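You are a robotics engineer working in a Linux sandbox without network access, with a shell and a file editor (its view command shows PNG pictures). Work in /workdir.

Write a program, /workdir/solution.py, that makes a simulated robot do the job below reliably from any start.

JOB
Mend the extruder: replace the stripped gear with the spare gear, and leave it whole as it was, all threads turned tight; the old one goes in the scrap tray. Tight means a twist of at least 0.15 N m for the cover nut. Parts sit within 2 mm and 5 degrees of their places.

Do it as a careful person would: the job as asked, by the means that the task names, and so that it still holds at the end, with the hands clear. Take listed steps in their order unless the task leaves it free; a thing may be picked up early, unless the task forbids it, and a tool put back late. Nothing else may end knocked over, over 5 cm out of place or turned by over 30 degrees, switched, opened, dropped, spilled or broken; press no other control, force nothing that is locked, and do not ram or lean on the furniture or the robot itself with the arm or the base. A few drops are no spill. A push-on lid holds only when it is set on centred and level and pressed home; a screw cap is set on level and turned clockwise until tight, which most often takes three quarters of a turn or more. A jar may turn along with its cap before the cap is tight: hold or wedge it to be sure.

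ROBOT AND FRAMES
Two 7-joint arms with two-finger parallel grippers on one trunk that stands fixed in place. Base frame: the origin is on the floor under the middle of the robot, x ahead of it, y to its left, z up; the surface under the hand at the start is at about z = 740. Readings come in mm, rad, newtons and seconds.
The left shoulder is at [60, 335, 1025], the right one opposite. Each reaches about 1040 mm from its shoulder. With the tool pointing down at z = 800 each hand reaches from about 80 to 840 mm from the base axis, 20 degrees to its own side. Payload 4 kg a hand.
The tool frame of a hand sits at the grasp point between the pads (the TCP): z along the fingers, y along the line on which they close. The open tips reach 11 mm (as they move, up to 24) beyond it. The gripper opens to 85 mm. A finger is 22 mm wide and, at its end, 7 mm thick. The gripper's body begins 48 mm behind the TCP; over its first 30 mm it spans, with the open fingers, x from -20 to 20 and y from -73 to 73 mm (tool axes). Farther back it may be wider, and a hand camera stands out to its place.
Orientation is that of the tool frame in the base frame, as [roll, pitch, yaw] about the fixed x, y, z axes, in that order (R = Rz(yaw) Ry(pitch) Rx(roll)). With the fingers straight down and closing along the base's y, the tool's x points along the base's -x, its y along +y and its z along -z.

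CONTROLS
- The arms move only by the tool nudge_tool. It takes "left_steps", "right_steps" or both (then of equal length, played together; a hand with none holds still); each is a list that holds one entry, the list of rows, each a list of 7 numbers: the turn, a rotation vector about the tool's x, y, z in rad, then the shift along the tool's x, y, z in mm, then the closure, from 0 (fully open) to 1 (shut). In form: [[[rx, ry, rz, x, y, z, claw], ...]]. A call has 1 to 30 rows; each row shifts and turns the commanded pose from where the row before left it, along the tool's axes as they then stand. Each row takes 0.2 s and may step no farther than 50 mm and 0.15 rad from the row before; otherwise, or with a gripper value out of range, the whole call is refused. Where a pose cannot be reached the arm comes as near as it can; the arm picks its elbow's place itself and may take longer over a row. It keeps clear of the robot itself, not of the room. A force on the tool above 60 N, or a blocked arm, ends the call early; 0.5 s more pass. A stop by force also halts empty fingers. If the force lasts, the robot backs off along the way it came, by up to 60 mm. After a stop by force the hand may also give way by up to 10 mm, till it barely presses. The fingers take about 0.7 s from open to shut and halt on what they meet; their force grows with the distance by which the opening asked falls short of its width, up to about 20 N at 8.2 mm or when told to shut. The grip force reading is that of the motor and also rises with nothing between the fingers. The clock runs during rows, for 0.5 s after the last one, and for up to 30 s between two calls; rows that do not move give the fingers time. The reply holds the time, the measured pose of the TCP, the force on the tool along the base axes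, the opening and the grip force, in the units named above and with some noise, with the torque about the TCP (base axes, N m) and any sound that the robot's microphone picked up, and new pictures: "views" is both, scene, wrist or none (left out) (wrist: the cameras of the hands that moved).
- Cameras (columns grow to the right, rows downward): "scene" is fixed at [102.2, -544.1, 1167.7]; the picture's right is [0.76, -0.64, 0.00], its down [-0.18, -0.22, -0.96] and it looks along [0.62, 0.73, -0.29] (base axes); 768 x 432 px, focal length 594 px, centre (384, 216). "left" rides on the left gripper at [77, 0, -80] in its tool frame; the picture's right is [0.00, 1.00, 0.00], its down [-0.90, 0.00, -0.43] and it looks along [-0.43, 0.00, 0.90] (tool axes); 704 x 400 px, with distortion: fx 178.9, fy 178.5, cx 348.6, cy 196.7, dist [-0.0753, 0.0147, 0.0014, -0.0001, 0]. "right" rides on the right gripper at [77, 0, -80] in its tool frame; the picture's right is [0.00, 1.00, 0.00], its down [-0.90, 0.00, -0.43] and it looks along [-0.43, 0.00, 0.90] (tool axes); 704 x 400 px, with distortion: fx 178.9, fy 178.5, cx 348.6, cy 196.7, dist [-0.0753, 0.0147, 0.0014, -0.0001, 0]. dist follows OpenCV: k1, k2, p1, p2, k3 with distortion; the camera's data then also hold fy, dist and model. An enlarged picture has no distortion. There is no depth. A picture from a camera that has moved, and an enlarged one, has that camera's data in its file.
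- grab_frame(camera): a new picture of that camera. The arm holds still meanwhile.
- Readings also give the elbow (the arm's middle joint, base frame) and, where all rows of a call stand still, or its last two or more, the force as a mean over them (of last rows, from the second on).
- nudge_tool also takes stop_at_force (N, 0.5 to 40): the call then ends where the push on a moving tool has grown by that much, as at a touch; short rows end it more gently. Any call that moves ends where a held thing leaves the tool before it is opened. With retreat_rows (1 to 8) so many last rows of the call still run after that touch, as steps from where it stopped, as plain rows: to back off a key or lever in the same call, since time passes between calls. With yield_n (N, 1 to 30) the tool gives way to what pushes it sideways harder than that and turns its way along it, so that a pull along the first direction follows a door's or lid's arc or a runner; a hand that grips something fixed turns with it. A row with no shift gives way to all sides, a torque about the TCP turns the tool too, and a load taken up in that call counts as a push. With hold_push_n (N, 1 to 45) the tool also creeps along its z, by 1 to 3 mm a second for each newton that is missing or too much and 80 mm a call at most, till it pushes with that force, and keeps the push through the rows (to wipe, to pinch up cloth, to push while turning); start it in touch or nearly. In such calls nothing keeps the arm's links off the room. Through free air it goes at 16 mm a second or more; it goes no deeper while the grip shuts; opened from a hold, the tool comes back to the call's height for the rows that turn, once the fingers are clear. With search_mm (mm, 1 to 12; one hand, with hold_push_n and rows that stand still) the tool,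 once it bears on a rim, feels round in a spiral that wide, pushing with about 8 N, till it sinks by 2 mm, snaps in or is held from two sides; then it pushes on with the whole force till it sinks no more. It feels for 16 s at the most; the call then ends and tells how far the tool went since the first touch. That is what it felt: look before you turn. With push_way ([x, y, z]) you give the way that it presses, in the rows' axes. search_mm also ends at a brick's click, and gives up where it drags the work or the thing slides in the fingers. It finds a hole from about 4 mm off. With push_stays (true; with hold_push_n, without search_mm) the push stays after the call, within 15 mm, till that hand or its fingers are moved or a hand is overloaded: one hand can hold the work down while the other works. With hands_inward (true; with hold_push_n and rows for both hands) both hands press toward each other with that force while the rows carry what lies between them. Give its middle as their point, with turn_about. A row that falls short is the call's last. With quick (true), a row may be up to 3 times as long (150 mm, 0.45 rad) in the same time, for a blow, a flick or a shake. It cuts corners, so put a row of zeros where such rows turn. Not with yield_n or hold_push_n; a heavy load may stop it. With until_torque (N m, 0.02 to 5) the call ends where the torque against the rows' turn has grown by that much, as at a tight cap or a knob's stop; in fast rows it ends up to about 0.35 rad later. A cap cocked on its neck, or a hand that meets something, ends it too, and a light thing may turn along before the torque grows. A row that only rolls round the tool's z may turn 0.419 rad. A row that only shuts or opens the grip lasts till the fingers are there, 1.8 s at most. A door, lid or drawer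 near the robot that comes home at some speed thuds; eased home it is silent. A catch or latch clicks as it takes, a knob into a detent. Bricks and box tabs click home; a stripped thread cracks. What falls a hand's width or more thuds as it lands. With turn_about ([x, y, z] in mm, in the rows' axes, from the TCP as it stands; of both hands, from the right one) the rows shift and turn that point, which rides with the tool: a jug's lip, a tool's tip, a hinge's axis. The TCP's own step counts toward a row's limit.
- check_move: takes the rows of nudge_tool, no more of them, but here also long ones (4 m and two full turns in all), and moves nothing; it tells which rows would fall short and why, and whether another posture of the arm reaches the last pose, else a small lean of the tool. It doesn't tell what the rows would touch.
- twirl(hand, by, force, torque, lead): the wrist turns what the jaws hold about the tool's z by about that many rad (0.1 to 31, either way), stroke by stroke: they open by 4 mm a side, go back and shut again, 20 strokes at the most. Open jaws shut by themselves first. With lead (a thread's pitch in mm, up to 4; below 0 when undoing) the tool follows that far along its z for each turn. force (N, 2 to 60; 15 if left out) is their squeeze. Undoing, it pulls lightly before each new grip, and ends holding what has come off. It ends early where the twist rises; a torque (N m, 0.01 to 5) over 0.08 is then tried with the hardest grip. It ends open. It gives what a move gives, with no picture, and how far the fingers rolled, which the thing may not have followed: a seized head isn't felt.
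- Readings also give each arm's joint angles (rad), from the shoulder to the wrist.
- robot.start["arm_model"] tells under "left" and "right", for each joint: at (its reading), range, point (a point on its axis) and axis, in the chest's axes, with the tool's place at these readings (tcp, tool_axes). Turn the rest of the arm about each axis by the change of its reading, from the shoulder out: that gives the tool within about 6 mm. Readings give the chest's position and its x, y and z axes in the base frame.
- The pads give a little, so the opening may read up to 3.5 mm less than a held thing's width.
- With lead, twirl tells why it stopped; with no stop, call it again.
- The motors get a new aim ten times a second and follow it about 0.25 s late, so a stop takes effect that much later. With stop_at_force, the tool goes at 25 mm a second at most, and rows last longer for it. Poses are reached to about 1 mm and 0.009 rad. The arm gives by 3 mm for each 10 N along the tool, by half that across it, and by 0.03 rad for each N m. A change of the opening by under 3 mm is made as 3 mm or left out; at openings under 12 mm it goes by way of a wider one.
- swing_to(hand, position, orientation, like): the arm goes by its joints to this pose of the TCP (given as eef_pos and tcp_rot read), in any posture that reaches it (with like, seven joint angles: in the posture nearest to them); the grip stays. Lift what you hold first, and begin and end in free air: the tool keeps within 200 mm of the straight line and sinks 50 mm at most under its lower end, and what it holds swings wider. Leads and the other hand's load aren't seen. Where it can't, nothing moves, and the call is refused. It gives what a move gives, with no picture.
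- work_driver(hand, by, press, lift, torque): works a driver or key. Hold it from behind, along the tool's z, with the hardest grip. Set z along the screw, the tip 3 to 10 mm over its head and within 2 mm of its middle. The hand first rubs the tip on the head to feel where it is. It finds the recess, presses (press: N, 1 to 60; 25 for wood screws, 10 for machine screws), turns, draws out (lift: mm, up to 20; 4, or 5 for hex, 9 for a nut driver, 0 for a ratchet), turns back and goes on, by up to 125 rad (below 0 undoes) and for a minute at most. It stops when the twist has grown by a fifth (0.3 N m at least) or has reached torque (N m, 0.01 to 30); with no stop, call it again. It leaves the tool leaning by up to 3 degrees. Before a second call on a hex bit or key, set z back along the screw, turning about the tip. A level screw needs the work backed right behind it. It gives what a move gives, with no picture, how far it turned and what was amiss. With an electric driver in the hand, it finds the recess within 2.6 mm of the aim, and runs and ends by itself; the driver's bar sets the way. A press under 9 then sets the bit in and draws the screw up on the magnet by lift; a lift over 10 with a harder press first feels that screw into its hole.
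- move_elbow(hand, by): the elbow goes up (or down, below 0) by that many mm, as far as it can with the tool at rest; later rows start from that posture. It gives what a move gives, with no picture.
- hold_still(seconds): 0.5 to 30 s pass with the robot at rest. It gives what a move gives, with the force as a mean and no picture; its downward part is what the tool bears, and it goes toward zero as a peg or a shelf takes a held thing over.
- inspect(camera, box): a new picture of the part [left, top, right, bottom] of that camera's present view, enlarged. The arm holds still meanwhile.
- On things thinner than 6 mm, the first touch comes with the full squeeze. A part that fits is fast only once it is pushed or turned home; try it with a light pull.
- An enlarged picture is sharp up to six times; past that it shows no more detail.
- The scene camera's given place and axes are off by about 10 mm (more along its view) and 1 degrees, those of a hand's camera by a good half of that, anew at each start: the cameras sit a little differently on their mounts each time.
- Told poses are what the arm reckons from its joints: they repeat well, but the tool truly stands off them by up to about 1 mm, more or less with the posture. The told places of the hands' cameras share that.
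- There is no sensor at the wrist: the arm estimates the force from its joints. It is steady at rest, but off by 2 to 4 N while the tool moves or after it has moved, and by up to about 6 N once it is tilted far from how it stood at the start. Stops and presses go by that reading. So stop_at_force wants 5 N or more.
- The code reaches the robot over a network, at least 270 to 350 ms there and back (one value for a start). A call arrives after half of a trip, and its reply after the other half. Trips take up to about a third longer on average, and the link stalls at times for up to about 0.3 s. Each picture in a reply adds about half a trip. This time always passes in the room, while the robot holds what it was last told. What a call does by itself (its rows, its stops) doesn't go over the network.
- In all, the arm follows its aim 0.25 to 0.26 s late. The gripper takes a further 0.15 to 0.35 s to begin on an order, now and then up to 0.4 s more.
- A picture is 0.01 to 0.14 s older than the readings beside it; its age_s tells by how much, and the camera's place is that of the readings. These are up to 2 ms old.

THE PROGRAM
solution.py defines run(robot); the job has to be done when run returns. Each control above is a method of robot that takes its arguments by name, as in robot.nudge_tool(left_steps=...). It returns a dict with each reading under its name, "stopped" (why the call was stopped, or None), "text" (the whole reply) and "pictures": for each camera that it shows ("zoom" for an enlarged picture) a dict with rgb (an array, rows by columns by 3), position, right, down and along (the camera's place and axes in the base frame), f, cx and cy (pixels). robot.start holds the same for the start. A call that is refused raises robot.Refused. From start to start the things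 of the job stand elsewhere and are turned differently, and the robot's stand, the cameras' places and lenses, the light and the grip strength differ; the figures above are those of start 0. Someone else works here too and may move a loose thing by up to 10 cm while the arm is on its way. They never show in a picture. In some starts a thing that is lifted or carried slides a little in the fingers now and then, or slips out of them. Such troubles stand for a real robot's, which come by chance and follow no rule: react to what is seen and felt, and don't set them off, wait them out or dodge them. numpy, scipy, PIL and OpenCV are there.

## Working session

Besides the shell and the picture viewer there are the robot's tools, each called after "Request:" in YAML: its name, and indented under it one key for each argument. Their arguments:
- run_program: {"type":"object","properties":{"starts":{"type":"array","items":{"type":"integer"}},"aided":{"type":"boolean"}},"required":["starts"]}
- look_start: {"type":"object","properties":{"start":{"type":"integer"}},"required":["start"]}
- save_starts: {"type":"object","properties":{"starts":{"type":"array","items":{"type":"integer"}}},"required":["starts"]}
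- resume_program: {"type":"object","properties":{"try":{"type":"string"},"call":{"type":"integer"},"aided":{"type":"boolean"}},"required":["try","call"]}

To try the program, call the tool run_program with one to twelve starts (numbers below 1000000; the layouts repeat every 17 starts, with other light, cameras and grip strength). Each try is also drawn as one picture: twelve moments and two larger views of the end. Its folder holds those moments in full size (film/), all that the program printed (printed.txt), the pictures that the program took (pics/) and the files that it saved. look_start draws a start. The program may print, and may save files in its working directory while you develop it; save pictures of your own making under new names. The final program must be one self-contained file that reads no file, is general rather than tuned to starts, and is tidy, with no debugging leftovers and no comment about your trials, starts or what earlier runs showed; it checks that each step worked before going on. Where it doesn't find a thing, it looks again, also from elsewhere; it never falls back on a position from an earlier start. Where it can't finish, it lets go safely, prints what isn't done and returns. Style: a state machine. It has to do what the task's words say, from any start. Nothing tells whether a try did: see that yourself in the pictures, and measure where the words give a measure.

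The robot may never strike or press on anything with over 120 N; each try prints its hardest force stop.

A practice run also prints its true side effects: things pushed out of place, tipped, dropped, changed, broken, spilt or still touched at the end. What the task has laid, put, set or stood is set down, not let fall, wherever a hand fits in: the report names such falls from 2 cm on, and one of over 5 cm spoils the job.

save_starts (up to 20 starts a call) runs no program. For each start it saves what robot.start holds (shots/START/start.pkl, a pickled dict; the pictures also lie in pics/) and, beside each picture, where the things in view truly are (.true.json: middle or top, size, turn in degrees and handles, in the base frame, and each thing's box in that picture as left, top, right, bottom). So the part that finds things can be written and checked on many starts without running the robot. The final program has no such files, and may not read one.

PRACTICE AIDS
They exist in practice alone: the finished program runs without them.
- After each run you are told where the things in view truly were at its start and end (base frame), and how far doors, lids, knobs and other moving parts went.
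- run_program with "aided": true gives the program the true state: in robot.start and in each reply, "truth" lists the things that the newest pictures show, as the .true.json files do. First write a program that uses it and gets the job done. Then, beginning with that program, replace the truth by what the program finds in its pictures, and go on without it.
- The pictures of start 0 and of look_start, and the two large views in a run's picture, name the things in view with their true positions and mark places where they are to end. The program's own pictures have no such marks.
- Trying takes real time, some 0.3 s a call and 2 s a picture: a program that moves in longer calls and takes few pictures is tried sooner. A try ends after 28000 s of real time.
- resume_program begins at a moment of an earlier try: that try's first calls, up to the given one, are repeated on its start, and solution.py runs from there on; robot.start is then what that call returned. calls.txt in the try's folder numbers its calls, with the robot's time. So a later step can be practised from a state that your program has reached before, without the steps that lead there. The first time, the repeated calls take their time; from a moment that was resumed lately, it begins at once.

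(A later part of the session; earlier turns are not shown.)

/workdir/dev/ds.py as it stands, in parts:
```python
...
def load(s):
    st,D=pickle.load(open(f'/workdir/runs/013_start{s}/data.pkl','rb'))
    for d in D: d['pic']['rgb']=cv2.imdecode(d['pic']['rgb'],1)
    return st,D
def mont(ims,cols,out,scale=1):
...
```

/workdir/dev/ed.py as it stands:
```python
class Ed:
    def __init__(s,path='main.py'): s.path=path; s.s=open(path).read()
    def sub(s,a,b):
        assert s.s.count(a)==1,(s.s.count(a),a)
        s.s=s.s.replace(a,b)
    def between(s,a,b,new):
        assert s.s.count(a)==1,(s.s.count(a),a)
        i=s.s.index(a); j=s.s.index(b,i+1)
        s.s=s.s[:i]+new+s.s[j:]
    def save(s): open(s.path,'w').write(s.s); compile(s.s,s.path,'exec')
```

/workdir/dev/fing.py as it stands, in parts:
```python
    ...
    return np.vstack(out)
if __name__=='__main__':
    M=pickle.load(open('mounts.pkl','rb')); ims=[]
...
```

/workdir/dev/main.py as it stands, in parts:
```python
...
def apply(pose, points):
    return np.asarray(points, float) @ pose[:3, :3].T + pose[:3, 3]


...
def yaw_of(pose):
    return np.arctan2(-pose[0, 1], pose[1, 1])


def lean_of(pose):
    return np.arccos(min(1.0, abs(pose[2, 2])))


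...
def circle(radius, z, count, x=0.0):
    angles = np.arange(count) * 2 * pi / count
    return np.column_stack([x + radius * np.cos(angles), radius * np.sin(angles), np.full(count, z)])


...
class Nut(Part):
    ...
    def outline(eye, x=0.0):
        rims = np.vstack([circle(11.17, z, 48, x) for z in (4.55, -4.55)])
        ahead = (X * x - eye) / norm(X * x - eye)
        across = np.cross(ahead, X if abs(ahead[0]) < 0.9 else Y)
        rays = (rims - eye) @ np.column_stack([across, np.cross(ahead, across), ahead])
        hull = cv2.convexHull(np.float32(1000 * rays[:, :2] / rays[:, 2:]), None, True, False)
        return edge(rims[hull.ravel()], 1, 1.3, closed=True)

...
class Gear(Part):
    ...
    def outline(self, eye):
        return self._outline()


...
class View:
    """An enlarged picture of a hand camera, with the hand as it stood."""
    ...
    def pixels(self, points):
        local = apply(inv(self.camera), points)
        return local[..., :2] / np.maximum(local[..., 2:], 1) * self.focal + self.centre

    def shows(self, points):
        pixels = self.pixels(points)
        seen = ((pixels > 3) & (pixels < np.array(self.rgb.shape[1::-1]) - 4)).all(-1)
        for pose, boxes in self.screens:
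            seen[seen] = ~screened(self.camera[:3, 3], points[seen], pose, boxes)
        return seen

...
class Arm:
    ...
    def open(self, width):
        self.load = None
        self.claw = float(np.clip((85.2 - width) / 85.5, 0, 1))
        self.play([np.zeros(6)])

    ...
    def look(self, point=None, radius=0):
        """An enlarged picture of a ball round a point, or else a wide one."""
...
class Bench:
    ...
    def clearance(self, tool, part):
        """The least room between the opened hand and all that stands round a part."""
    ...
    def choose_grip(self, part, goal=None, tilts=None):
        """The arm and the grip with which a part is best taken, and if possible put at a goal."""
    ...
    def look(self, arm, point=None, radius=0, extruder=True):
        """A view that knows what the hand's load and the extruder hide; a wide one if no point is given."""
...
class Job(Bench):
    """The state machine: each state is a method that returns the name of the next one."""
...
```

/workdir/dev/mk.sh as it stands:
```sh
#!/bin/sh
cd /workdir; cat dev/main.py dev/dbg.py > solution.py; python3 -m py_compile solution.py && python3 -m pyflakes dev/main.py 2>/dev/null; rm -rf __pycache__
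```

Request:
run_program:
  starts: [0,1,4]
  aided: true

```text
start 0: the program ran to its end; ended at 572 s after 115 calls; force stops 0; side effects: none; picture: runs/015_start0/film.png
truly, at the start (base frame, mm): spare gear middle [706.0, -97.0, 759.0], turned -147.0 degrees; extruder cover middle [631.0, 23.0, 825.0], turned -90.0 degrees; cover nut middle [631.0, 68.0, 837.0], turned -90.0 degrees; cover nut middle [631.0, -22.0, 837.0], turned -90.0 degrees; stripped gear middle [631.0, 13.0, 808.0], turned -84.0 degrees; scrap tray top [594.0, 160.0, 744.0], turned -10.0 degrees; yellow fuse middle [605.0, -274.0, 756.0], turned -90.0 degrees; blue motor driver middle [657.0, -274.0, 759.0], turned -90.0 degrees; wireless module middle [605.0, -364.0, 754.0], turned -90.0 degrees; gold motor driver middle [657.0, -319.0, 759.0], turned -90.0 degrees; scrap tray middle [594.0, 160.0, 749.0], turned 170.0 degrees; blue motor driver middle [657.0, -364.0, 759.0], turned -90.0 degrees
truly, at the end (base frame, mm): spare gear middle [706.0, -97.0, 759.0], turned -147.0 degrees; extruder cover middle [631.0, 23.0, 825.0], turned -90.0 degrees; cover nut middle [479.0, 64.0, 747.0], turned 88.0 degrees; cover nut middle [507.0, -9.0, 747.0], turned -88.0 degrees; stripped gear middle [631.0, 13.0, 808.0], turned -84.0 degrees; scrap tray top [594.0, 160.0, 744.0], turned -10.0 degrees; scrap tray middle [594.0, 160.0, 749.0], turned 170.0 degrees; yellow fuse middle [605.0, -274.0, 756.0], turned -90.0 degrees; wireless module middle [605.0, -364.0, 754.0], turned -90.0 degrees; gold motor driver middle [657.0, -319.0, 759.0], turned -90.0 degrees; blue motor driver middle [657.0, -274.0, 759.0], turned -90.0 degrees; blue motor driver middle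 [657.0, -364.0, 759.0], turned -90.0 degrees; blue motor driver middle [657.0, -409.0, 759.0], turned -90.0 degrees; extruder leaflet middle [888.0, -8.0, 873.0], turned -87.0 degrees
lift_cover: no hand can get at the cover
lift_cover: no hand can get at the cover
lift_cover: no hand can get at the cover
lift_cover: no hand can get at the cover
lift_cover: no hand can get at the cover
lift_cover: no hand can get at the cover
Not done: lift_cover
clock 572.0 calls 115 pics 26 cpu 8

start 1: the program ran to its end; ended at 555 s after 101 calls; force stops 0; side effects: none; picture: runs/015_start1/film.png
truly, at the start (base frame, mm): spare gear middle [605.0, -215.0, 759.0], turned 43.0 degrees; extruder cover middle [581.0, -76.0, 825.0], turned -90.0 degrees; cover nut middle [581.0, -31.0, 837.0], turned -90.0 degrees; cover nut middle [581.0, -121.0, 837.0], turned -90.0 degrees; stripped gear middle [581.0, -86.0, 808.0], turned -84.0 degrees; scrap tray top [561.0, 58.0, 744.0], turned 88.0 degrees; scrap tray middle [561.0, 58.0, 749.0], turned -92.0 degrees; yellow fuse middle [555.0, -374.0, 756.0], turned -90.0 degrees; extruder leaflet middle [813.0, 52.0, 873.0], turned -83.0 degrees; blue motor driver middle [607.0, -374.0, 759.0], turned -90.0 degrees; red fuse middle [555.0, -419.0, 756.0], turned -90.0 degrees
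truly, at the end (base frame, mm): spare gear middle [605.0, -215.0, 759.0], turned 43.0 degrees; extruder cover middle [581.0, -76.0, 825.0], turned -90.0 degrees; cover nut middle [459.0, -34.0, 750.0], turned 119.0 degrees; cover nut middle [456.0, -116.0, 747.0], turned -90.0 degrees; stripped gear middle [581.0, -86.0, 808.0], turned -84.0 degrees; scrap tray top [561.0, 58.0, 744.0], turned 88.0 degrees; scrap tray middle [561.0, 58.0, 749.0], turned -92.0 degrees; extruder leaflet middle [813.0, 52.0, 873.0], turned -83.0 degrees; yellow fuse middle [555.0, -374.0, 756.0], turned -90.0 degrees; blue motor driver middle [607.0, -374.0, 759.0], turned -90.0 degrees; red fuse middle [555.0, -419.0, 756.0], turned -90.0 degrees; gold motor driver middle [607.0, -419.0, 759.0], turned -90.0 degrees
unscrew: the cover nut left the fingers
lift_cover: no hand can get at the cover
lift_cover: no hand can get at the cover
lift_cover: no hand can get at the cover
lift_cover: no hand can get at the cover
lift_cover: no hand can get at the cover
lift_cover: no hand can get at the cover
Not done: lift_cover
clock 554.4 calls 101 pics 24 cpu 7

start 4: the program ran to its end; ended at 572 s after 118 calls; force stops 0; side effects: none; picture: runs/015_start4/film.png
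truly, at the start (base frame, mm): spare gear middle [790.0, -192.0, 759.0], turned 173.0 degrees; extruder cover middle [681.0, -26.0, 825.0], turned -90.0 degrees; cover nut middle [681.0, 19.0, 837.0], turned -90.0 degrees; cover nut middle [681.0, -71.0, 837.0], turned -90.0 degrees; stripped gear middle [681.0, -36.0, 808.0], turned -84.0 degrees; scrap tray top [725.0, 103.0, 744.0], turned -64.0 degrees; scrap tray middle [725.0, 103.0, 749.0], turned 116.0 degrees
truly, at the end (base frame, mm): spare gear middle [790.0, -192.0, 759.0], turned 173.0 degrees; extruder cover middle [681.0, -26.0, 825.0], turned -90.0 degrees; cover nut middle [588.0, 81.0, 747.0], turned 89.0 degrees; cover nut middle [583.0, -148.0, 747.0], turned -89.0 degrees; stripped gear middle [681.0, -36.0, 808.0], turned -84.0 degrees; scrap tray top [725.0, 103.0, 744.0], turned -64.0 degrees; scrap tray middle [725.0, 103.0, 749.0], turned 116.0 degrees; extruder leaflet middle [972.0, 79.0, 873.0], turned -89.0 degrees; wireless module middle [655.0, -414.0, 754.0], turned -90.0 degrees; blue motor driver middle [707.0, -324.0, 759.0], turned -90.0 degrees; gold motor driver middle [707.0, -369.0, 759.0], turned -90.0 degrees; blue motor driver middle [707.0, -414.0, 759.0], turned -90.0 degrees; blue motor driver middle [707.0, -459.0, 759.0], turned -90.0 degrees
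lift_cover: no hand can get at the cover
lift_cover: no hand can get at the cover
lift_cover: no hand can get at the cover
lift_cover: no hand can get at the cover
lift_cover: no hand can get at the cover
lift_cover: no hand can get at the cover
Not done: lift_cover
clock 571.9 calls 118 pics 27 cpu 8
```

```bash
cd /workdir; cut -c1-250 runs/015_start1/log.txt | grep -v "hold_still\|look " | head -130
```

```text
1 t2 l survey>stand_by>move  [389.9, 299.8, 1020.4] y0.50 F [-0.9, -0.2, -0.4] Tz -0.01 w 85.2 0.1  
2 t4 r survey>stand_by>move  [388.8, -300.6, 1020.1] y-0.50 F [-1.2, -1.8, 0.1] Tz 0.03 w 85.2 0.0  
3 t7 l survey>travel>move  [431.2, 130.7, 1020.4] y0.20 F [-0.2, -0.3, 1.0] Tz -0.08 w 85.2 0.1  
4 t8 l survey>calibrate>open  [431.2, 130.6, 1020.3] y0.20 F [-0.5, -0.4, 0.9] Tz -0.06 w 85.2 0.1  
      TRUTH spare gear [605.0, -215.0, 759.0] yaw 43.0 tilt 0
      TRUTH extruder cover [581.0, -76.0, 825.0] yaw -90.0 tilt 0
      TRUTH cover nut [581.0, -31.0, 837.0] yaw -90.0 tilt 0
      TRUTH cover nut [581.0, -121.0, 837.0] yaw -90.0 tilt 0
      TRUTH stripped gear [581.0, -86.0, 808.0] yaw -84.0 tilt 0
      TRUTH scrap tray [561.0, 58.0, 749.0] yaw -92.0 tilt 0
7 t12 l survey>calibrate>open  [430.8, 130.8, 1020.0] y0.20 F [-0.4, -0.4, 1.1] Tz -0.09 w 25.2 0.1  
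10 t16 l survey>find_extruder>travel>move  [419.9, 99.8, 1020.6] y0.20 F [-1.3, -0.6, -1.6] Tz 0.13 w 25.2 0.0  
   12 SPOTS cover nut [[582, -32], [582, -122], [808, 134], [758, 14], [790, 132]]
   14 FIT measure extruder q0.94 [580.7 -76.  839.5] y-89.9 l0.0 moved [-1.3  1.   0. ] err [-0.3 -0.   0. ] tyaw -90.0 ttilt 0.0
15 t23 l survey>find_extruder>measure_extruder>travel>move  [579.8, -77.0, 904.0] y1.50 F [-0.5, -0.2, -0.4] Tz -0.02 w 25.2 0.0  
18 t28 l survey>find_extruder>measure_extruder>travel>move  [580.0, -76.1, 904.1] y0.30 F [-1.7, -0.3, -0.3] Tz 0.01 w 25.2 0.1  
   20 FIT measure_extruder extruder q0.82 [580.9 -76.  839.6] y-90.0 l0.0 moved [0.2 0.1 0.1] err [-0.1  0.   0.1] tyaw -90.0 ttilt 0.0
   20 FIT measure_extruder cover q0.37 [581.  -77.5 825.5] y-90.0 l0.0 moved [ 0.1 -1.5  0.4] err [-0.  -1.5  0.5] tyaw -90.0 ttilt 0.0
   20 FIT measure_extruder cover q0.56 [581.  -76.1 825.7] y90.0 l0.0 moved [ 0.1 -0.1  0.6] err [-0.  -0.1  0.7] tyaw -90.0 ttilt 0.0
21 t32 l survey>map_table>travel>move  [647.0, -3.3, 959.7] y0.30 F [-1.2, -1.2, 0.1] Tz 0.07 w 25.2 0.0  
   23 SPOTS spare gear [[604, -216], [878, 84], [860, -70], [788, 166], [710, 228]]
   25 FIT measure spare gear q0.89 [ 604.4 -215.4  759.4] y-5.2 l0.0 moved [0.4 0.6 0.3] err [-0.6 -0.4  0.4] tyaw 43.0 ttilt 0.0
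   23 SPOTS scrap tray [[560, 58]]
   27 FIT measure scrap tray q0.99 [560.3  58.2 758.6] y-2.3 l0.0 moved [0.3 0.2 0.5] err [-0.7  0.2  0.6] tyaw -92.0 ttilt 0.0
28 t41 l survey>map_table>travel>move  [451.3, 34.7, 1019.0] y0.30 F [-1.8, -1.2, -0.1] Tz 0.01 w 25.2 0.0  
31 t46 l survey>travel>use>stand_by>move  [389.9, 300.3, 1020.5] y0.50 F [-1.0, 0.0, -1.2] Tz 0.03 w 25.2 0.1  
32 t48 r survey>travel>move  [430.8, -129.7, 1018.5] y-0.21 F [2.5, -2.2, -2.0] Tz -0.21 w 85.2 0.0  
33 t49 r survey>calibrate>open  [430.6, -130.0, 1018.9] y-0.21 F [2.4, -2.3, -1.6] Tz -0.18 w 85.2 0.2  
36 t53 r survey>calibrate>open  [430.7, -130.0, 1018.8] y-0.21 F [2.5, -2.4, -1.7] Tz -0.18 w 25.7 0.0  
39 t57 r survey>find_extruder>travel>move  [419.9, -100.3, 1021.1] y-0.20 F [0.2, -0.6, -1.4] Tz -0.04 w 25.7 0.0  
   41 SPOTS cover nut [[582, -122], [580, -32], [808, 148], [758, 10], [782, 84]]
   43 FIT measure extruder q0.95 [580.4 -76.1 839.7] y90.0 l0.0 moved [-0.6  0.9  0.1] err [-0.6 -0.1  0.2] tyaw -90.0 ttilt 0.0
44 t64 r survey>find_extruder>measure_extruder>travel>move  [581.0, -76.3, 904.1] y-1.50 F [-0.3, -1.3, -0.9] Tz -0.17 w 25.7 0.1  
47 t68 r survey>find_extruder>measure_extruder>travel>move  [580.7, -75.8, 905.4] y-0.30 F [1.0, -0.5, -1.0] Tz 0.01 w 25.7 0.1  
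   49 FIT measure_extruder extruder q0.84 [580.7 -76.1 839.8] y90.1 l0.0 moved [0.3 0.1 0. ] err [-0.3 -0.1  0.3] tyaw -90.0 ttilt 0.0
   49 FIT measure_extruder cover q0.65 [580.7 -76.3 826.1] y90.1 l0.0 moved [ 0.  -0.2  0.8] err [-0.3 -0.3  1.1] tyaw -90.0 ttilt 0.0
   49 FIT measure_extruder cover q0.38 [580.7 -74.7 825.9] y-89.9 l0.0 moved [0.  1.3 0.6] err [-0.3  1.3  0.9] tyaw -90.0 ttilt 0.0
50 t72 r survey>map_table>travel>move  [650.9, -146.6, 959.9] y-0.30 F [-0.2, -2.1, -1.6] Tz 0.05 w 25.7 0.0  
53 t77 r survey>map_table>travel>move  [450.5, -186.5, 1020.5] y-0.30 F [1.5, -1.2, -0.7] Tz -0.06 w 25.7 0.0  
56 t81 r unscrew>reach_for>open  [450.5, -186.6, 1020.5] y-0.30 F [1.5, -1.1, -0.8] Tz -0.07 w 38.4 0.0  
57 t83 r unscrew>reach_for>travel>move  [580.8, -120.2, 901.7] y-0.52 F [0.7, -0.9, -0.4] Tz 0.01 w 38.4 0.1  
   59 FIT measure cover nut q0.67 [ 580.8 -121.3  839.9] y90.1 l0.0 moved [ 0.  -0.3  0.2] err [-0.2 -0.3  0.4] tyaw -90.0 ttilt 0.0
60 t86 r unscrew>reach_for>move  [580.9, -121.0, 892.5] y-0.52 F [1.6, -0.6, 0.0] Tz 0.16 w 38.4 0.0  
   62 FIT measure cover nut q0.65 [ 580.6 -121.6  839.9] y90.1 l0.0 moved [-0.2 -0.3 -0. ] err [-0.4 -0.6  0.4] tyaw -90.0 ttilt 0.0
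63 t89 r unscrew>reach_for>lower>move  [581.0, -121.8, 882.0] y-0.52 F [1.4, -0.1, -1.5] Tz 0.08 w 38.4 0.0  
64 t90 r unscrew>reach_for>lower>move  [580.4, -121.6, 880.1] y-0.52 F [1.9, 0.4, -0.9] Tz 0.16 w 38.4 0.1  
65 t93 r unscrew>reach_for>lower>feel {'stop_at_force': 6} [580.2, -121.6, 858.6] y-0.52 F [0.8, -0.5, -0.9] Tz 0.05 w 38.4 0.0  
66 t94 r unscrew>reach_for>lower>feel {'stop_at_force': 6} [581.2, -122.1, 856.7] y-0.52 F [0.0, -0.9, -0.3] Tz 0.02 w 38.4 0.0  
67 t165 r unscrew>twirl {'by': -31.0, 'lead': -0.8, 'force': 25} [581.0, -121.2, 860.5] y0.52 F [2.3, -0.7, -1.0] Tz -0.06 w 32.4 0.1  fingers rolled: -13.614 | strokes: 5
68 t235 r unscrew>twirl {'by': -31.0, 'lead': -0.8, 'force': 25} [580.9, -121.4, 862.3] y0.51 F [1.2, -0.7, -1.5] Tz -0.11 w 32.4 0.1  fingers rolled: -12.566 | strokes: 5
69 t303 r unscrew>twirl {'by': -31.0, 'lead': -0.8, 'force': 25} [580.5, -121.3, 869.7] y0.51 F [2.1, -1.1, -0.8] Tz -0.18 w 21.6 34.1 it has come off its thread and is still held fingers rolled: -12.566 | strokes: 5 | stopped: it has come off its th
70 t306 r unscrew>lift>feel {'stop_at_force': 14} [580.5, -121.5, 895.6] y0.51 F [-0.1, -0.8, -0.9] Tz -0.01 w 21.6 33.8  
71 t307 r unscrew>lift>rise>move  [581.7, -120.9, 902.2] y0.51 F [0.9, -1.0, -1.3] Tz 0.05 w 21.6 34.0  
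72 t309 r unscrew>park>hover>travel>move  [455.5, -117.0, 902.5] y-0.52 F [-0.9, -2.9, -2.1] Tz 0.03 w 21.6 33.4  
      TRUTH cover nut [455.0, -117.0, 880.0] yaw -90.0 tilt 0
75 t312 r unscrew>park>set_down>carry>hover>travel>move  [456.0, -116.0, 902.1] y-0.53 F [-0.3, -3.0, -1.7] Tz -0.05 w 21.6 33.4  
76 t314 r unscrew>park>set_down>carry>hover>travel>move  [455.5, -115.9, 796.3] y-0.52 F [0.8, -1.2, -1.0] Tz 0.16 w 21.6 34.3  
      TRUTH cover nut [455.0, -116.0, 774.0] yaw -91.0 tilt 0
   78 FIT check_grip cover nut q0.53 [ 455.  -116.2  777.3] y-30.0 l1.1 moved [-0.4 -0.  -2.8] err [-0.  -0.2  0.8] tyaw -91.0 ttilt 0.0
79 t317 r unscrew>park>set_down>lower>move  [456.4, -116.2, 778.6] y-0.52 F [1.2, -2.1, -0.9] Tz 0.07 w 21.6 34.3  
80 t318 r unscrew>park>set_down>lower>move  [456.5, -116.0, 776.4] y-0.52 F [0.7, -1.8, -1.0] Tz 0.12 w 21.6 33.5  
81 t320 r unscrew>park>set_down>lower>feel {'stop_at_force': 6} [455.3, -115.5, 769.5] y-0.51 F [1.1, -1.0, 0.0] Tz 0.03 w 21.6 33.5 stopped in row 4 (right hand): the force on the tool changed by as much as was asked; the commanded pose now lies on 
82 t322 r unscrew>park>set_down>release>open  [455.4, -115.4, 769.5] y-0.51 F [1.1, -1.1, -0.5] Tz 0.03 w 38.4 0.0  
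83 t323 r unscrew>park>set_down>release>move  [455.5, -115.4, 799.6] y-0.51 F [0.7, -2.0, -0.1] Tz 0.05 w 38.4 0.1  
84 t324 r unscrew>reach_for>rise>move  [455.7, -115.7, 902.3] y-0.51 F [0.8, -2.0, -0.4] Tz -0.03 w 38.4 0.0  
85 t326 r unscrew>reach_for>open  [455.5, -115.7, 902.0] y-0.51 F [0.9, -1.8, -0.2] Tz -0.03 w 38.4 0.2  
86 t327 r unscrew>reach_for>travel>move  [581.5, -31.6, 902.8] y-0.52 F [0.3, -0.6, -1.2] Tz 0.02 w 38.4 0.1  
      TRUTH cover nut [456.0, -116.0, 747.0] yaw -90.0 tilt 0
   88 FIT measure cover nut q0.70 [580.8 -31.1 839.9] y90.1 l0.0 moved [ 0.1 -0.   0.1] err [-0.2 -0.1  0.4] tyaw -90.0 ttilt 0.0
89 t330 r unscrew>reach_for>move  [580.8, -31.0, 893.1] y-0.52 F [0.7, 0.4, -0.2] Tz -0.04 w 38.4 0.1  
   91 FIT measure cover nut q0.67 [580.8 -31.2 840.1] y90.1 l0.0 moved [ 0.  -0.1  0.2] err [-0.2 -0.2  0.6] tyaw -90.0 ttilt 0.0
92 t334 r unscrew>reach_for>lower>move  [580.9, -30.7, 881.6] y-0.53 F [0.3, -1.1, -1.6] Tz -0.04 w 38.4 0.1  
93 t335 r unscrew>reach_for>lower>move  [581.0, -32.1, 880.7] y-0.52 F [0.3, -1.7, -1.9] Tz -0.05 w 38.4 0.1  
94 t337 r unscrew>reach_for>lower>feel {'stop_at_force': 6} [580.7, -30.8, 858.8] y-0.52 F [0.1, -2.8, -1.4] Tz 0.12 w 38.4 0.1  
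95 t338 r unscrew>reach_for>lower>feel {'stop_at_force': 6} [580.7, -30.6, 857.7] y-0.52 F [-0.1, -3.2, -1.1] Tz 0.14 w 38.4 0.1  
96 t410 r unscrew>twirl {'by': -31.0, 'lead': -0.8, 'force': 25} [580.4, -31.1, 859.3] y0.52 F [0.4, -1.5, -1.5] Tz 0.09 w 32.4 0.1  fingers rolled: -13.614 | strokes: 5
97 t481 r unscrew>twirl {'by': -31.0, 'lead': -0.8, 'force': 25} [581.2, -31.0, 861.7] y0.52 F [0.8, -0.9, -1.7] Tz 0.18 w 32.4 0.1  fingers rolled: -12.566 | strokes: 5
98 t548 r unscrew>twirl {'by': -31.0, 'lead': -0.8, 'force': 25} [580.8, -31.6, 868.4] y0.52 F [0.5, -1.4, -0.3] Tz -0.18 w 21.6 33.7 it has come off its thread and is still held fingers rolled: -12.566 | strokes: 5 | stopped: it has come off its thr
99 t551 r unscrew>lift>feel {'stop_at_force': 14} [580.0, -32.2, 894.8] y0.52 F [1.4, 0.1, -2.0] Tz 0.0 w 21.6 34.0  
100 t552 r unscrew>lift>rise>move  [580.5, -32.2, 902.0] y0.52 F [0.4, -0.5, -0.2] Tz 0.01 w 21.6 34.2  
101 t554 r unscrew>park>hover>travel>move  [455.9, -37.6, 902.1] y-0.43 F [1.0, -0.8, -1.0] Tz 0.02 w 0.0 27.2 stopped in row 8 (right hand): the held thing left the tool; the commanded pose is now the measured one right joints allow a turn about the
!!! SETBACK the cover nut left the fingers
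!!! SETBACK no hand can get at the cover
!!! SETBACK no hand can get at the cover
!!! SETBACK no hand can get at the cover
!!! SETBACK no hand can get at the cover
!!! SETBACK no hand can get at the cover
!!! SETBACK no hand can get at the cover
```

```bash
cd /workdir; ls runs/015_start1 runs/015_start1/film; tail -3 runs/015_start1/calls.txt; python3 - <<'EOF'
import pickle
d=pickle.load(open('/workdir/runs/015_start1/dbg.pkl','rb'))
print([t for t in d['views'][-1]['truth'] if 'nut' in t['name']])
EOF
```

```text
runs/015_start1:
calls.txt
dbg.pkl
film
film.png
log.txt
pics
printed.txt
solution.py

runs/015_start1/film:
00_0s.png
01_12s.png
02_23s.png
03_41s.png
04_54s.png
05_65s.png
06_78s.png
07_90s.png
08_235s.png
09_337s.png
10_481s.png
11_555s.png
99 551.1 s nudge_tool
100 552.2 s nudge_tool
101 554.4 s nudge_tool
[{'name': 'cover nut', 'centre': [581.0, -31.0, 837.0], 'size': [22.0, 22.0, 14.0], 'yaw': -90.0, 'tilt': 0, 'foot_top_z': [830.0, 844.0]}, {'name': 'cover nut', 'centre': [456.0, -116.0, 747.0], 'size': [22.0, 22.0, 14.0], 'yaw': -90.0, 'tilt': 0, 'foot_top_z': [740.0, 754.0]}]
```

View /workdir/runs/015_start1/film.png

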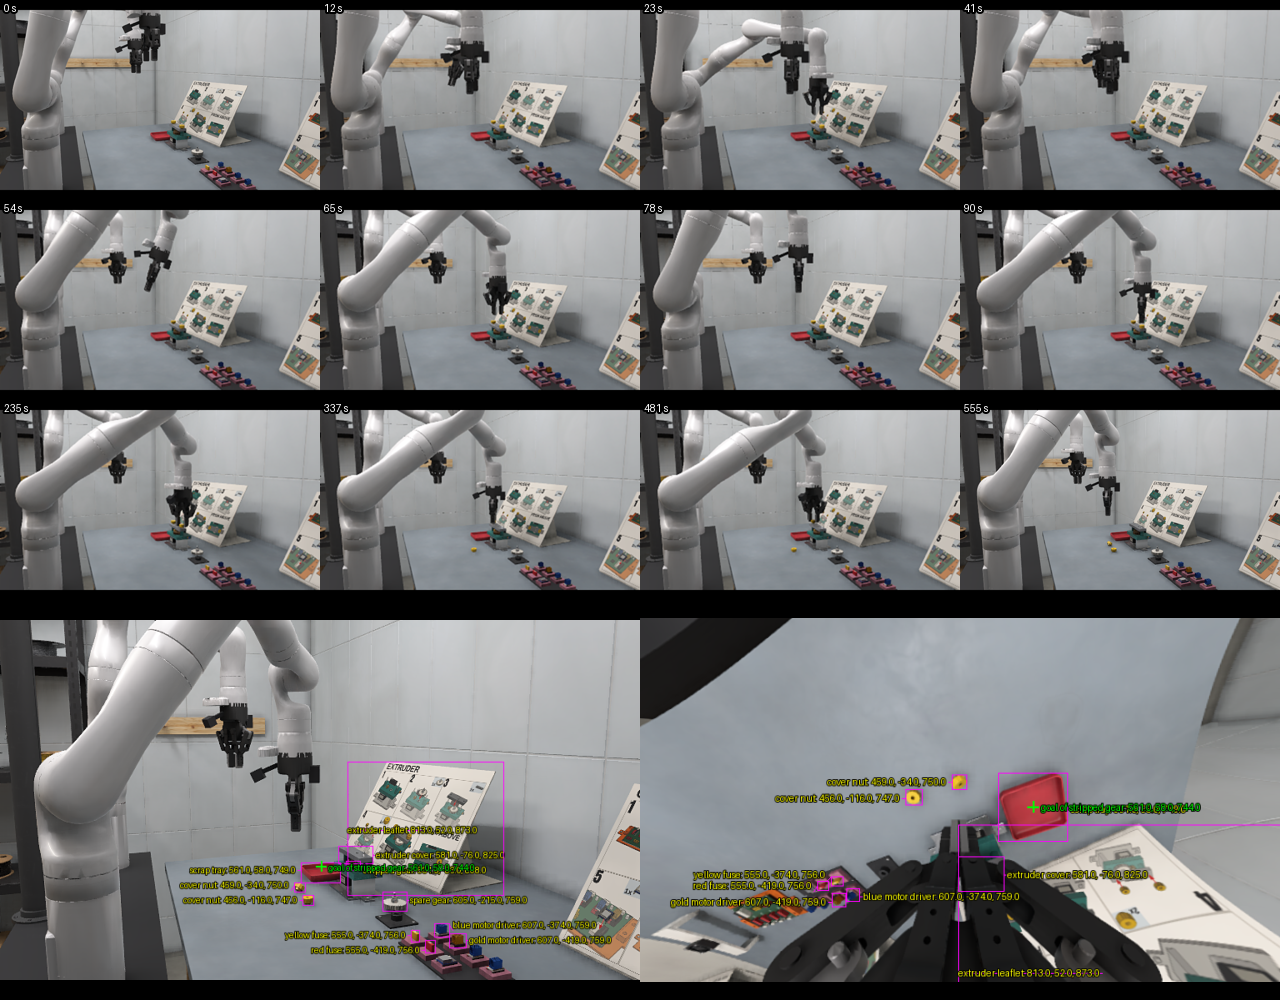

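```bash
cd /workdir/dev && cat > ov.py <<'EOF'
import sys, pickle, cv2, numpy as np, glob
import main as m
from ds import mont
PARTS={'cover nut':m.Nut,'cover':m.Cover,'spare gear':m.SpareGear,'stripped gear':m.OldGear,'scrap tray':m.Tray,'extruder':m.NutPair}
def views(run):
    run='/workdir/runs/'+run; out={}
    for d in pickle.load(open(run+'/dbg.pkl','rb'))['views']:
        f=glob.glob(run+'/pics/%03d_zoom.png'%d['n'])
        if not f: continue
        d['file']=f[0]; out[d['n']]=d
    return out
def view(d):
    rgb=cv2.imread(d['file'])[...,::-1]
    return m.View(dict(rgb=rgb,f=d['f'],cx=d['c'][0],cy=d['c'][1]),d['tool'],d['mount'],d['width'])
def draw(im,v,part,pose,col=(255,0,255)):
    rows=part.outline(m.apply(m.inv(pose),v.camera[:3,3])); P=m.apply(pose,rows[:,:3])
    for p,s in zip(v.pixels(P),v.shows(P)):
        cv2.circle(im,tuple(int(round(x*16)) for x in p),14,col if s else (0,120,255),-1,cv2.LINE_AA,4)
def pic(d,fits=True):
    v=view(d); im=np.ascontiguousarray(v.rgb.astype(np.uint8)); t=str(d['n'])
    if fits and d.get('fits'):
        name,g,l,p,q=max(d['fits'],key=lambda f:f[4]); draw(im,v,PARTS[name](name),p); t+=' q%.2f'%q
    cv2.putText(im,t,(5,22),0,.7,(0,255,0),2); return im
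if __name__=='__main__':
    ims=[]; fits=True; scale=.9
    for a in sys.argv[1:]:
        if a=='raw': fits=False
        elif a.startswith('x'): scale=float(a[1:])
        elif 'start' in a: V=views(a)
        else: ims.append(pic(V[int(a)],fits))
    mont(ims,min(len(ims),2 if scale>.7 else 3),'m.png',scale)
EOF
python3 ov.py 015_start1 20 49 59 62 78 12
```

```text
Traceback (most recent call last):
  File "/workdir/dev/ov.py", line 30, in <module>
    else: ims.append(pic(V[int(a)],fits))
                         ~^^^^^^^^
KeyError: 20
```

View /workdir/dev/m.png

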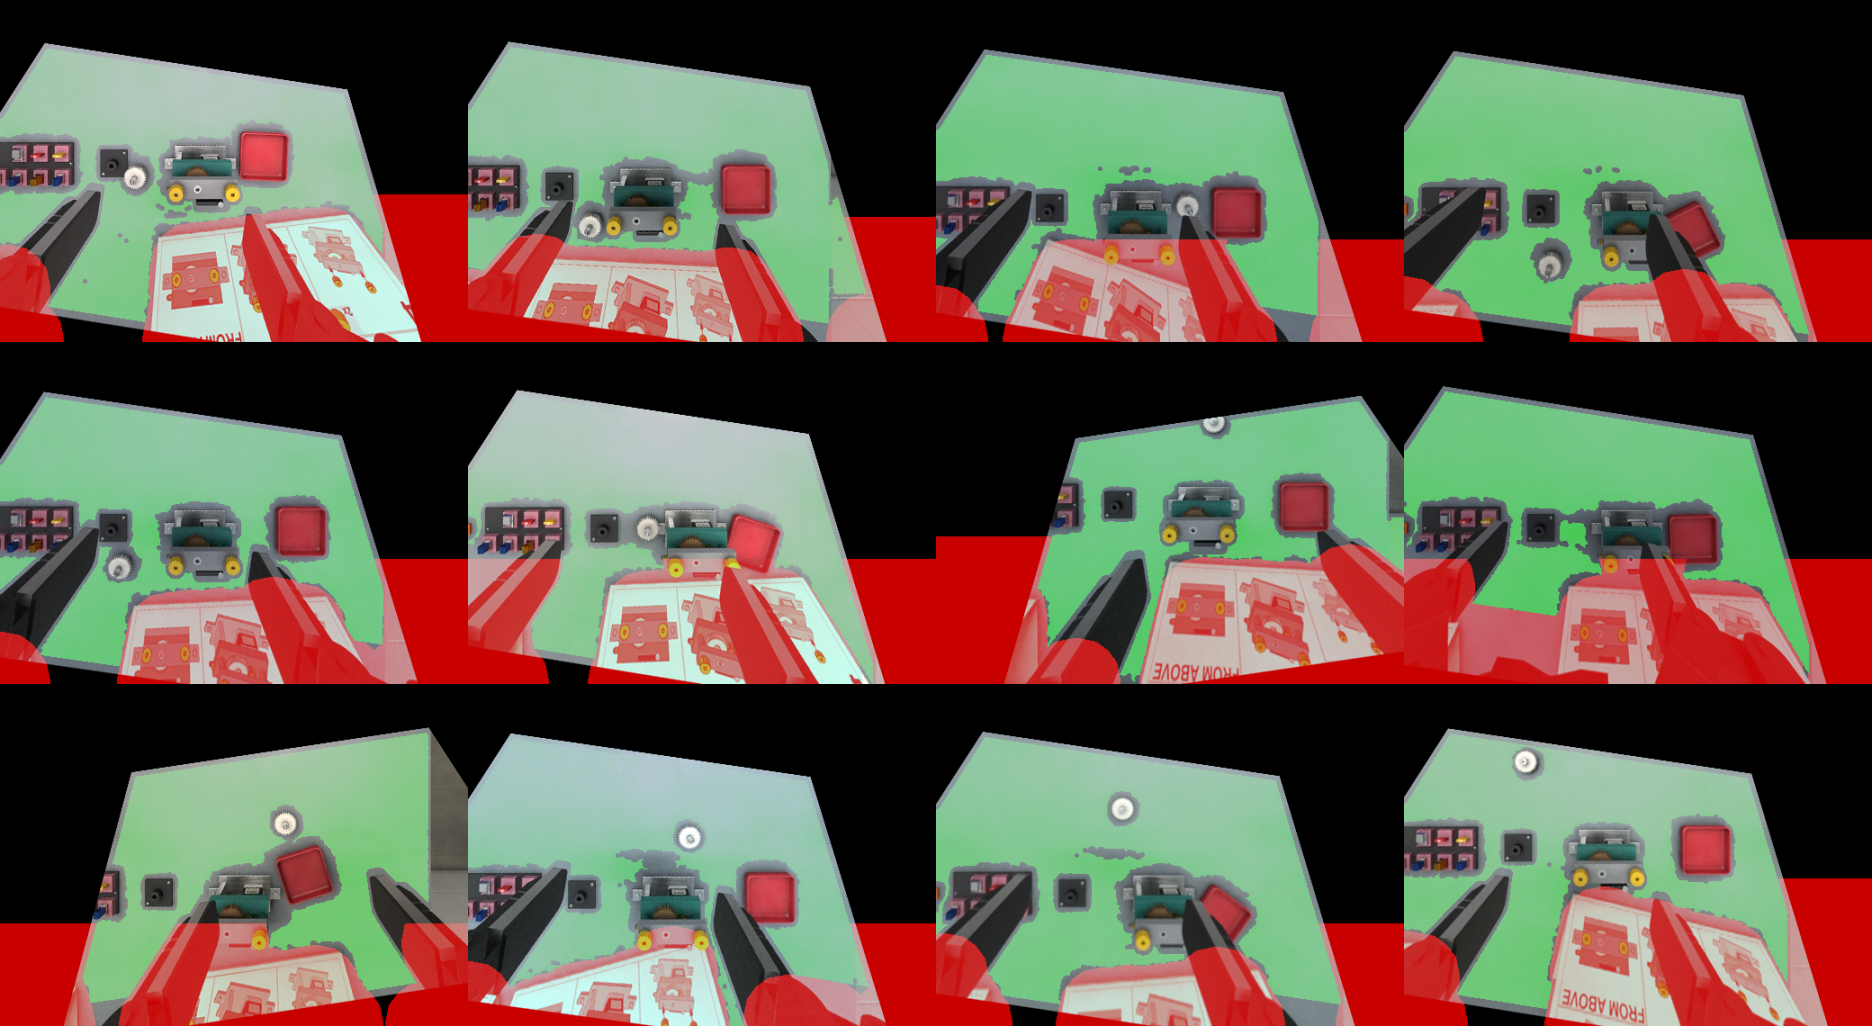

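```bash
cd /workdir; ls runs/015_start1/pics | grep png | tr '\n' ' '; grep -n inspect runs/015_start1/calls.txt | head -5; du -sh runs; df -h . | tail -1
```

```text
000_left.png 000_right.png 000_scene.png 007_zoom.png 011_zoom.png 015_zoom.png 017_zoom.png 021_zoom.png 025_zoom.png 028_zoom.png 031_zoom.png 033_zoom.png 037_zoom.png 043_zoom.png 047_zoom.png 050_zoom.png 053_zoom.png 056_zoom.png 060_zoom.png 064_zoom.png 068_zoom.png 073_zoom.png 076_zoom.png 092_zoom.png 096_zoom.png 107_zoom.png 110_zoom.png 6:6 10.2 s inspect
9:9 13.8 s inspect
12:12 18.0 s inspect
14:14 20.1 s inspect
17:17 25.0 s inspect
355M	runs
/dev/vda        252G  1.8G   80G   3% /
```

```bash
cd /workdir/dev && python3 - <<'EOF'
from ed import Ed
e=Ed('ov.py')
e.between("    for d in pickle.load","    return out","""    D=pickle.load(open(run+'/dbg.pkl','rb'))['views']
    F=sorted(glob.glob(run+'/pics/*_zoom.png'),key=lambda f:int(f.split('/')[-1].split('_')[0]))
    for d,f in zip(D[::-1],F[::-1]): d['file']=f; out[d['n']]=d
""")
e.save()
EOF
rm m.png; python3 ov.py 015_start1 20 49 59 62 78 12
```

```text
(no output)
```

View /workdir/dev/m.png

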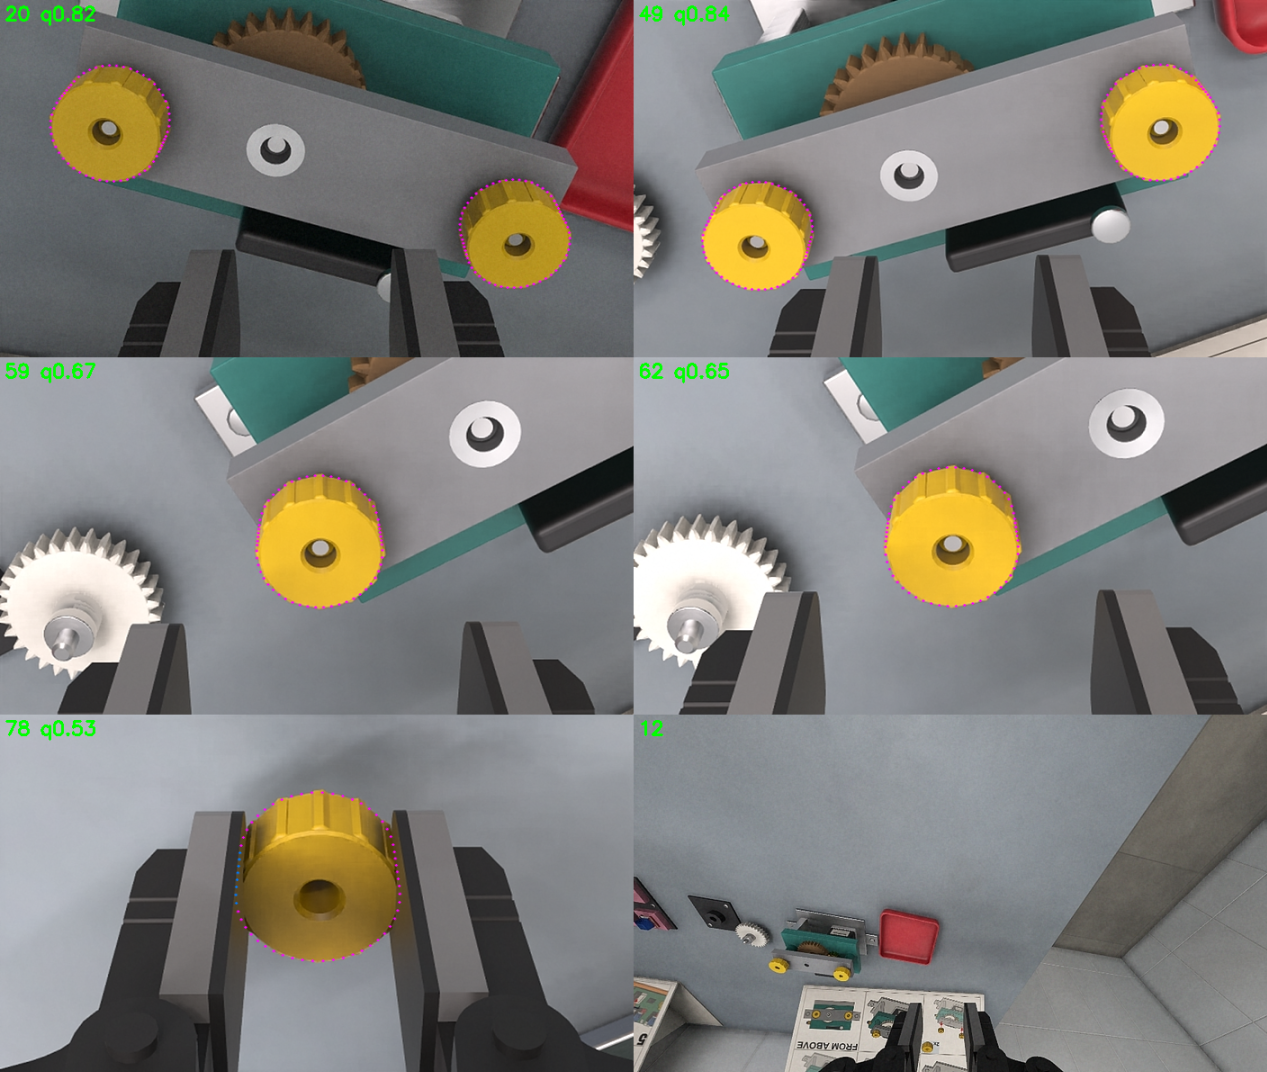

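```bash
cd /workdir/dev && python3 - <<'EOF'
from ed import Ed
e=Ed()
e.sub("width, opening, grip_z = 32, 44, 1.2","width, opening, grip_z = 32, 41, 1.5")
e.sub("if room > 1 else np.inf","if room > 0.3 else np.inf")
e.sub("view = self.look(arm, guess[:3, 3], part.radius + slack + 8, extruder=not part.seated)","view = self.look(arm, guess[:3, 3], max(48, part.radius + slack + 8), extruder=not part.seated)")
e.sub("view = arm.look(apply(arm.pose @ part.held, (0, 0, 0)), 0.8 * part.radius + 12)","view = arm.look((arm.pose @ part.held)[:3, 3], max(36, 0.8 * part.radius + 12))")
e.sub("view = arm.look(home[:3, 3] + Z * 3, 20)","view = arm.look(home[:3, 3] + Z * 3, 36)")
e.sub("TRIES = 6 ","TRIES = 4 ")
e.save()
EOF
cat > t3.py <<'EOF'
import main as m, numpy as np, pickle, types
from main import *
def bench(run):
    D=pickle.load(open('/workdir/runs/'+run+'/dbg.pkl','rb'))
    st=pickle.load(open('/workdir/shots/0/start.pkl','rb'))
    b=m.Job(types.SimpleNamespace(start=st))
    b.plan.bare=np.unpackbits(D['bare'])[:380*520].reshape(380,520)>0; b.plan.backdrop=D['backdrop'].astype(float)
    b.site=[d['site'] for d in D['views'] if d['site'] is not None][-1]; b.table_z=b.site[2,3]
    for a in b.arms: a.site=b.site
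    return b,D
if __name__=='__main__':
  ims=[]
  for r in ('015_start0','015_start1','015_start4'):
    b,D=bench(r); b.cover.pose=b.site@b.cover.home
    arm,tool,held=b.choose_grip(b.cover); print(arm.name,tool[:3,3],yaw_of(tool),lean_of(tool),b.clearance(tool,b.cover))
    b.old.pose=b.site@b.old.home; b.cover.pose=None
    arm,tool,held=b.choose_grip(b.old); print(arm.name,tool[:3,3],yaw_of(tool),lean_of(tool),b.clearance(tool,b.old))
    ims.append(np.uint8(np.dstack([b.plan.backdrop,b.plan.bare*200,b.plan.bare*0])))
  from ds import mont; mont(ims,3,'m.png',.8)
EOF
python3 t3.py; ./mk.sh
```

```text
left [631.0107068   23.80906514 844.63595081] 1.5722687954635408 2.1073424255447017e-08 0.8229006736729616
left [631.02543148  13.80907598 831.63595081] 1.153389774984901 2.1073424255447017e-08 2.9938078026242216
right [580.70487637 -76.05545746 844.76046536] -1.5694105088714745 0.0 0.8229006736728479
left [580.71873454 -86.05544786 831.76046536] 1.153303124239679 0.0 2.9938078026242323
right [680.98907761 -25.60047047 844.11580298] -1.5741764567867405 0.0 0.8229006736727342
right [680.95527638 -35.60041334 831.11580298] -1.9930554772653797 0.0 2.993807802624211
```

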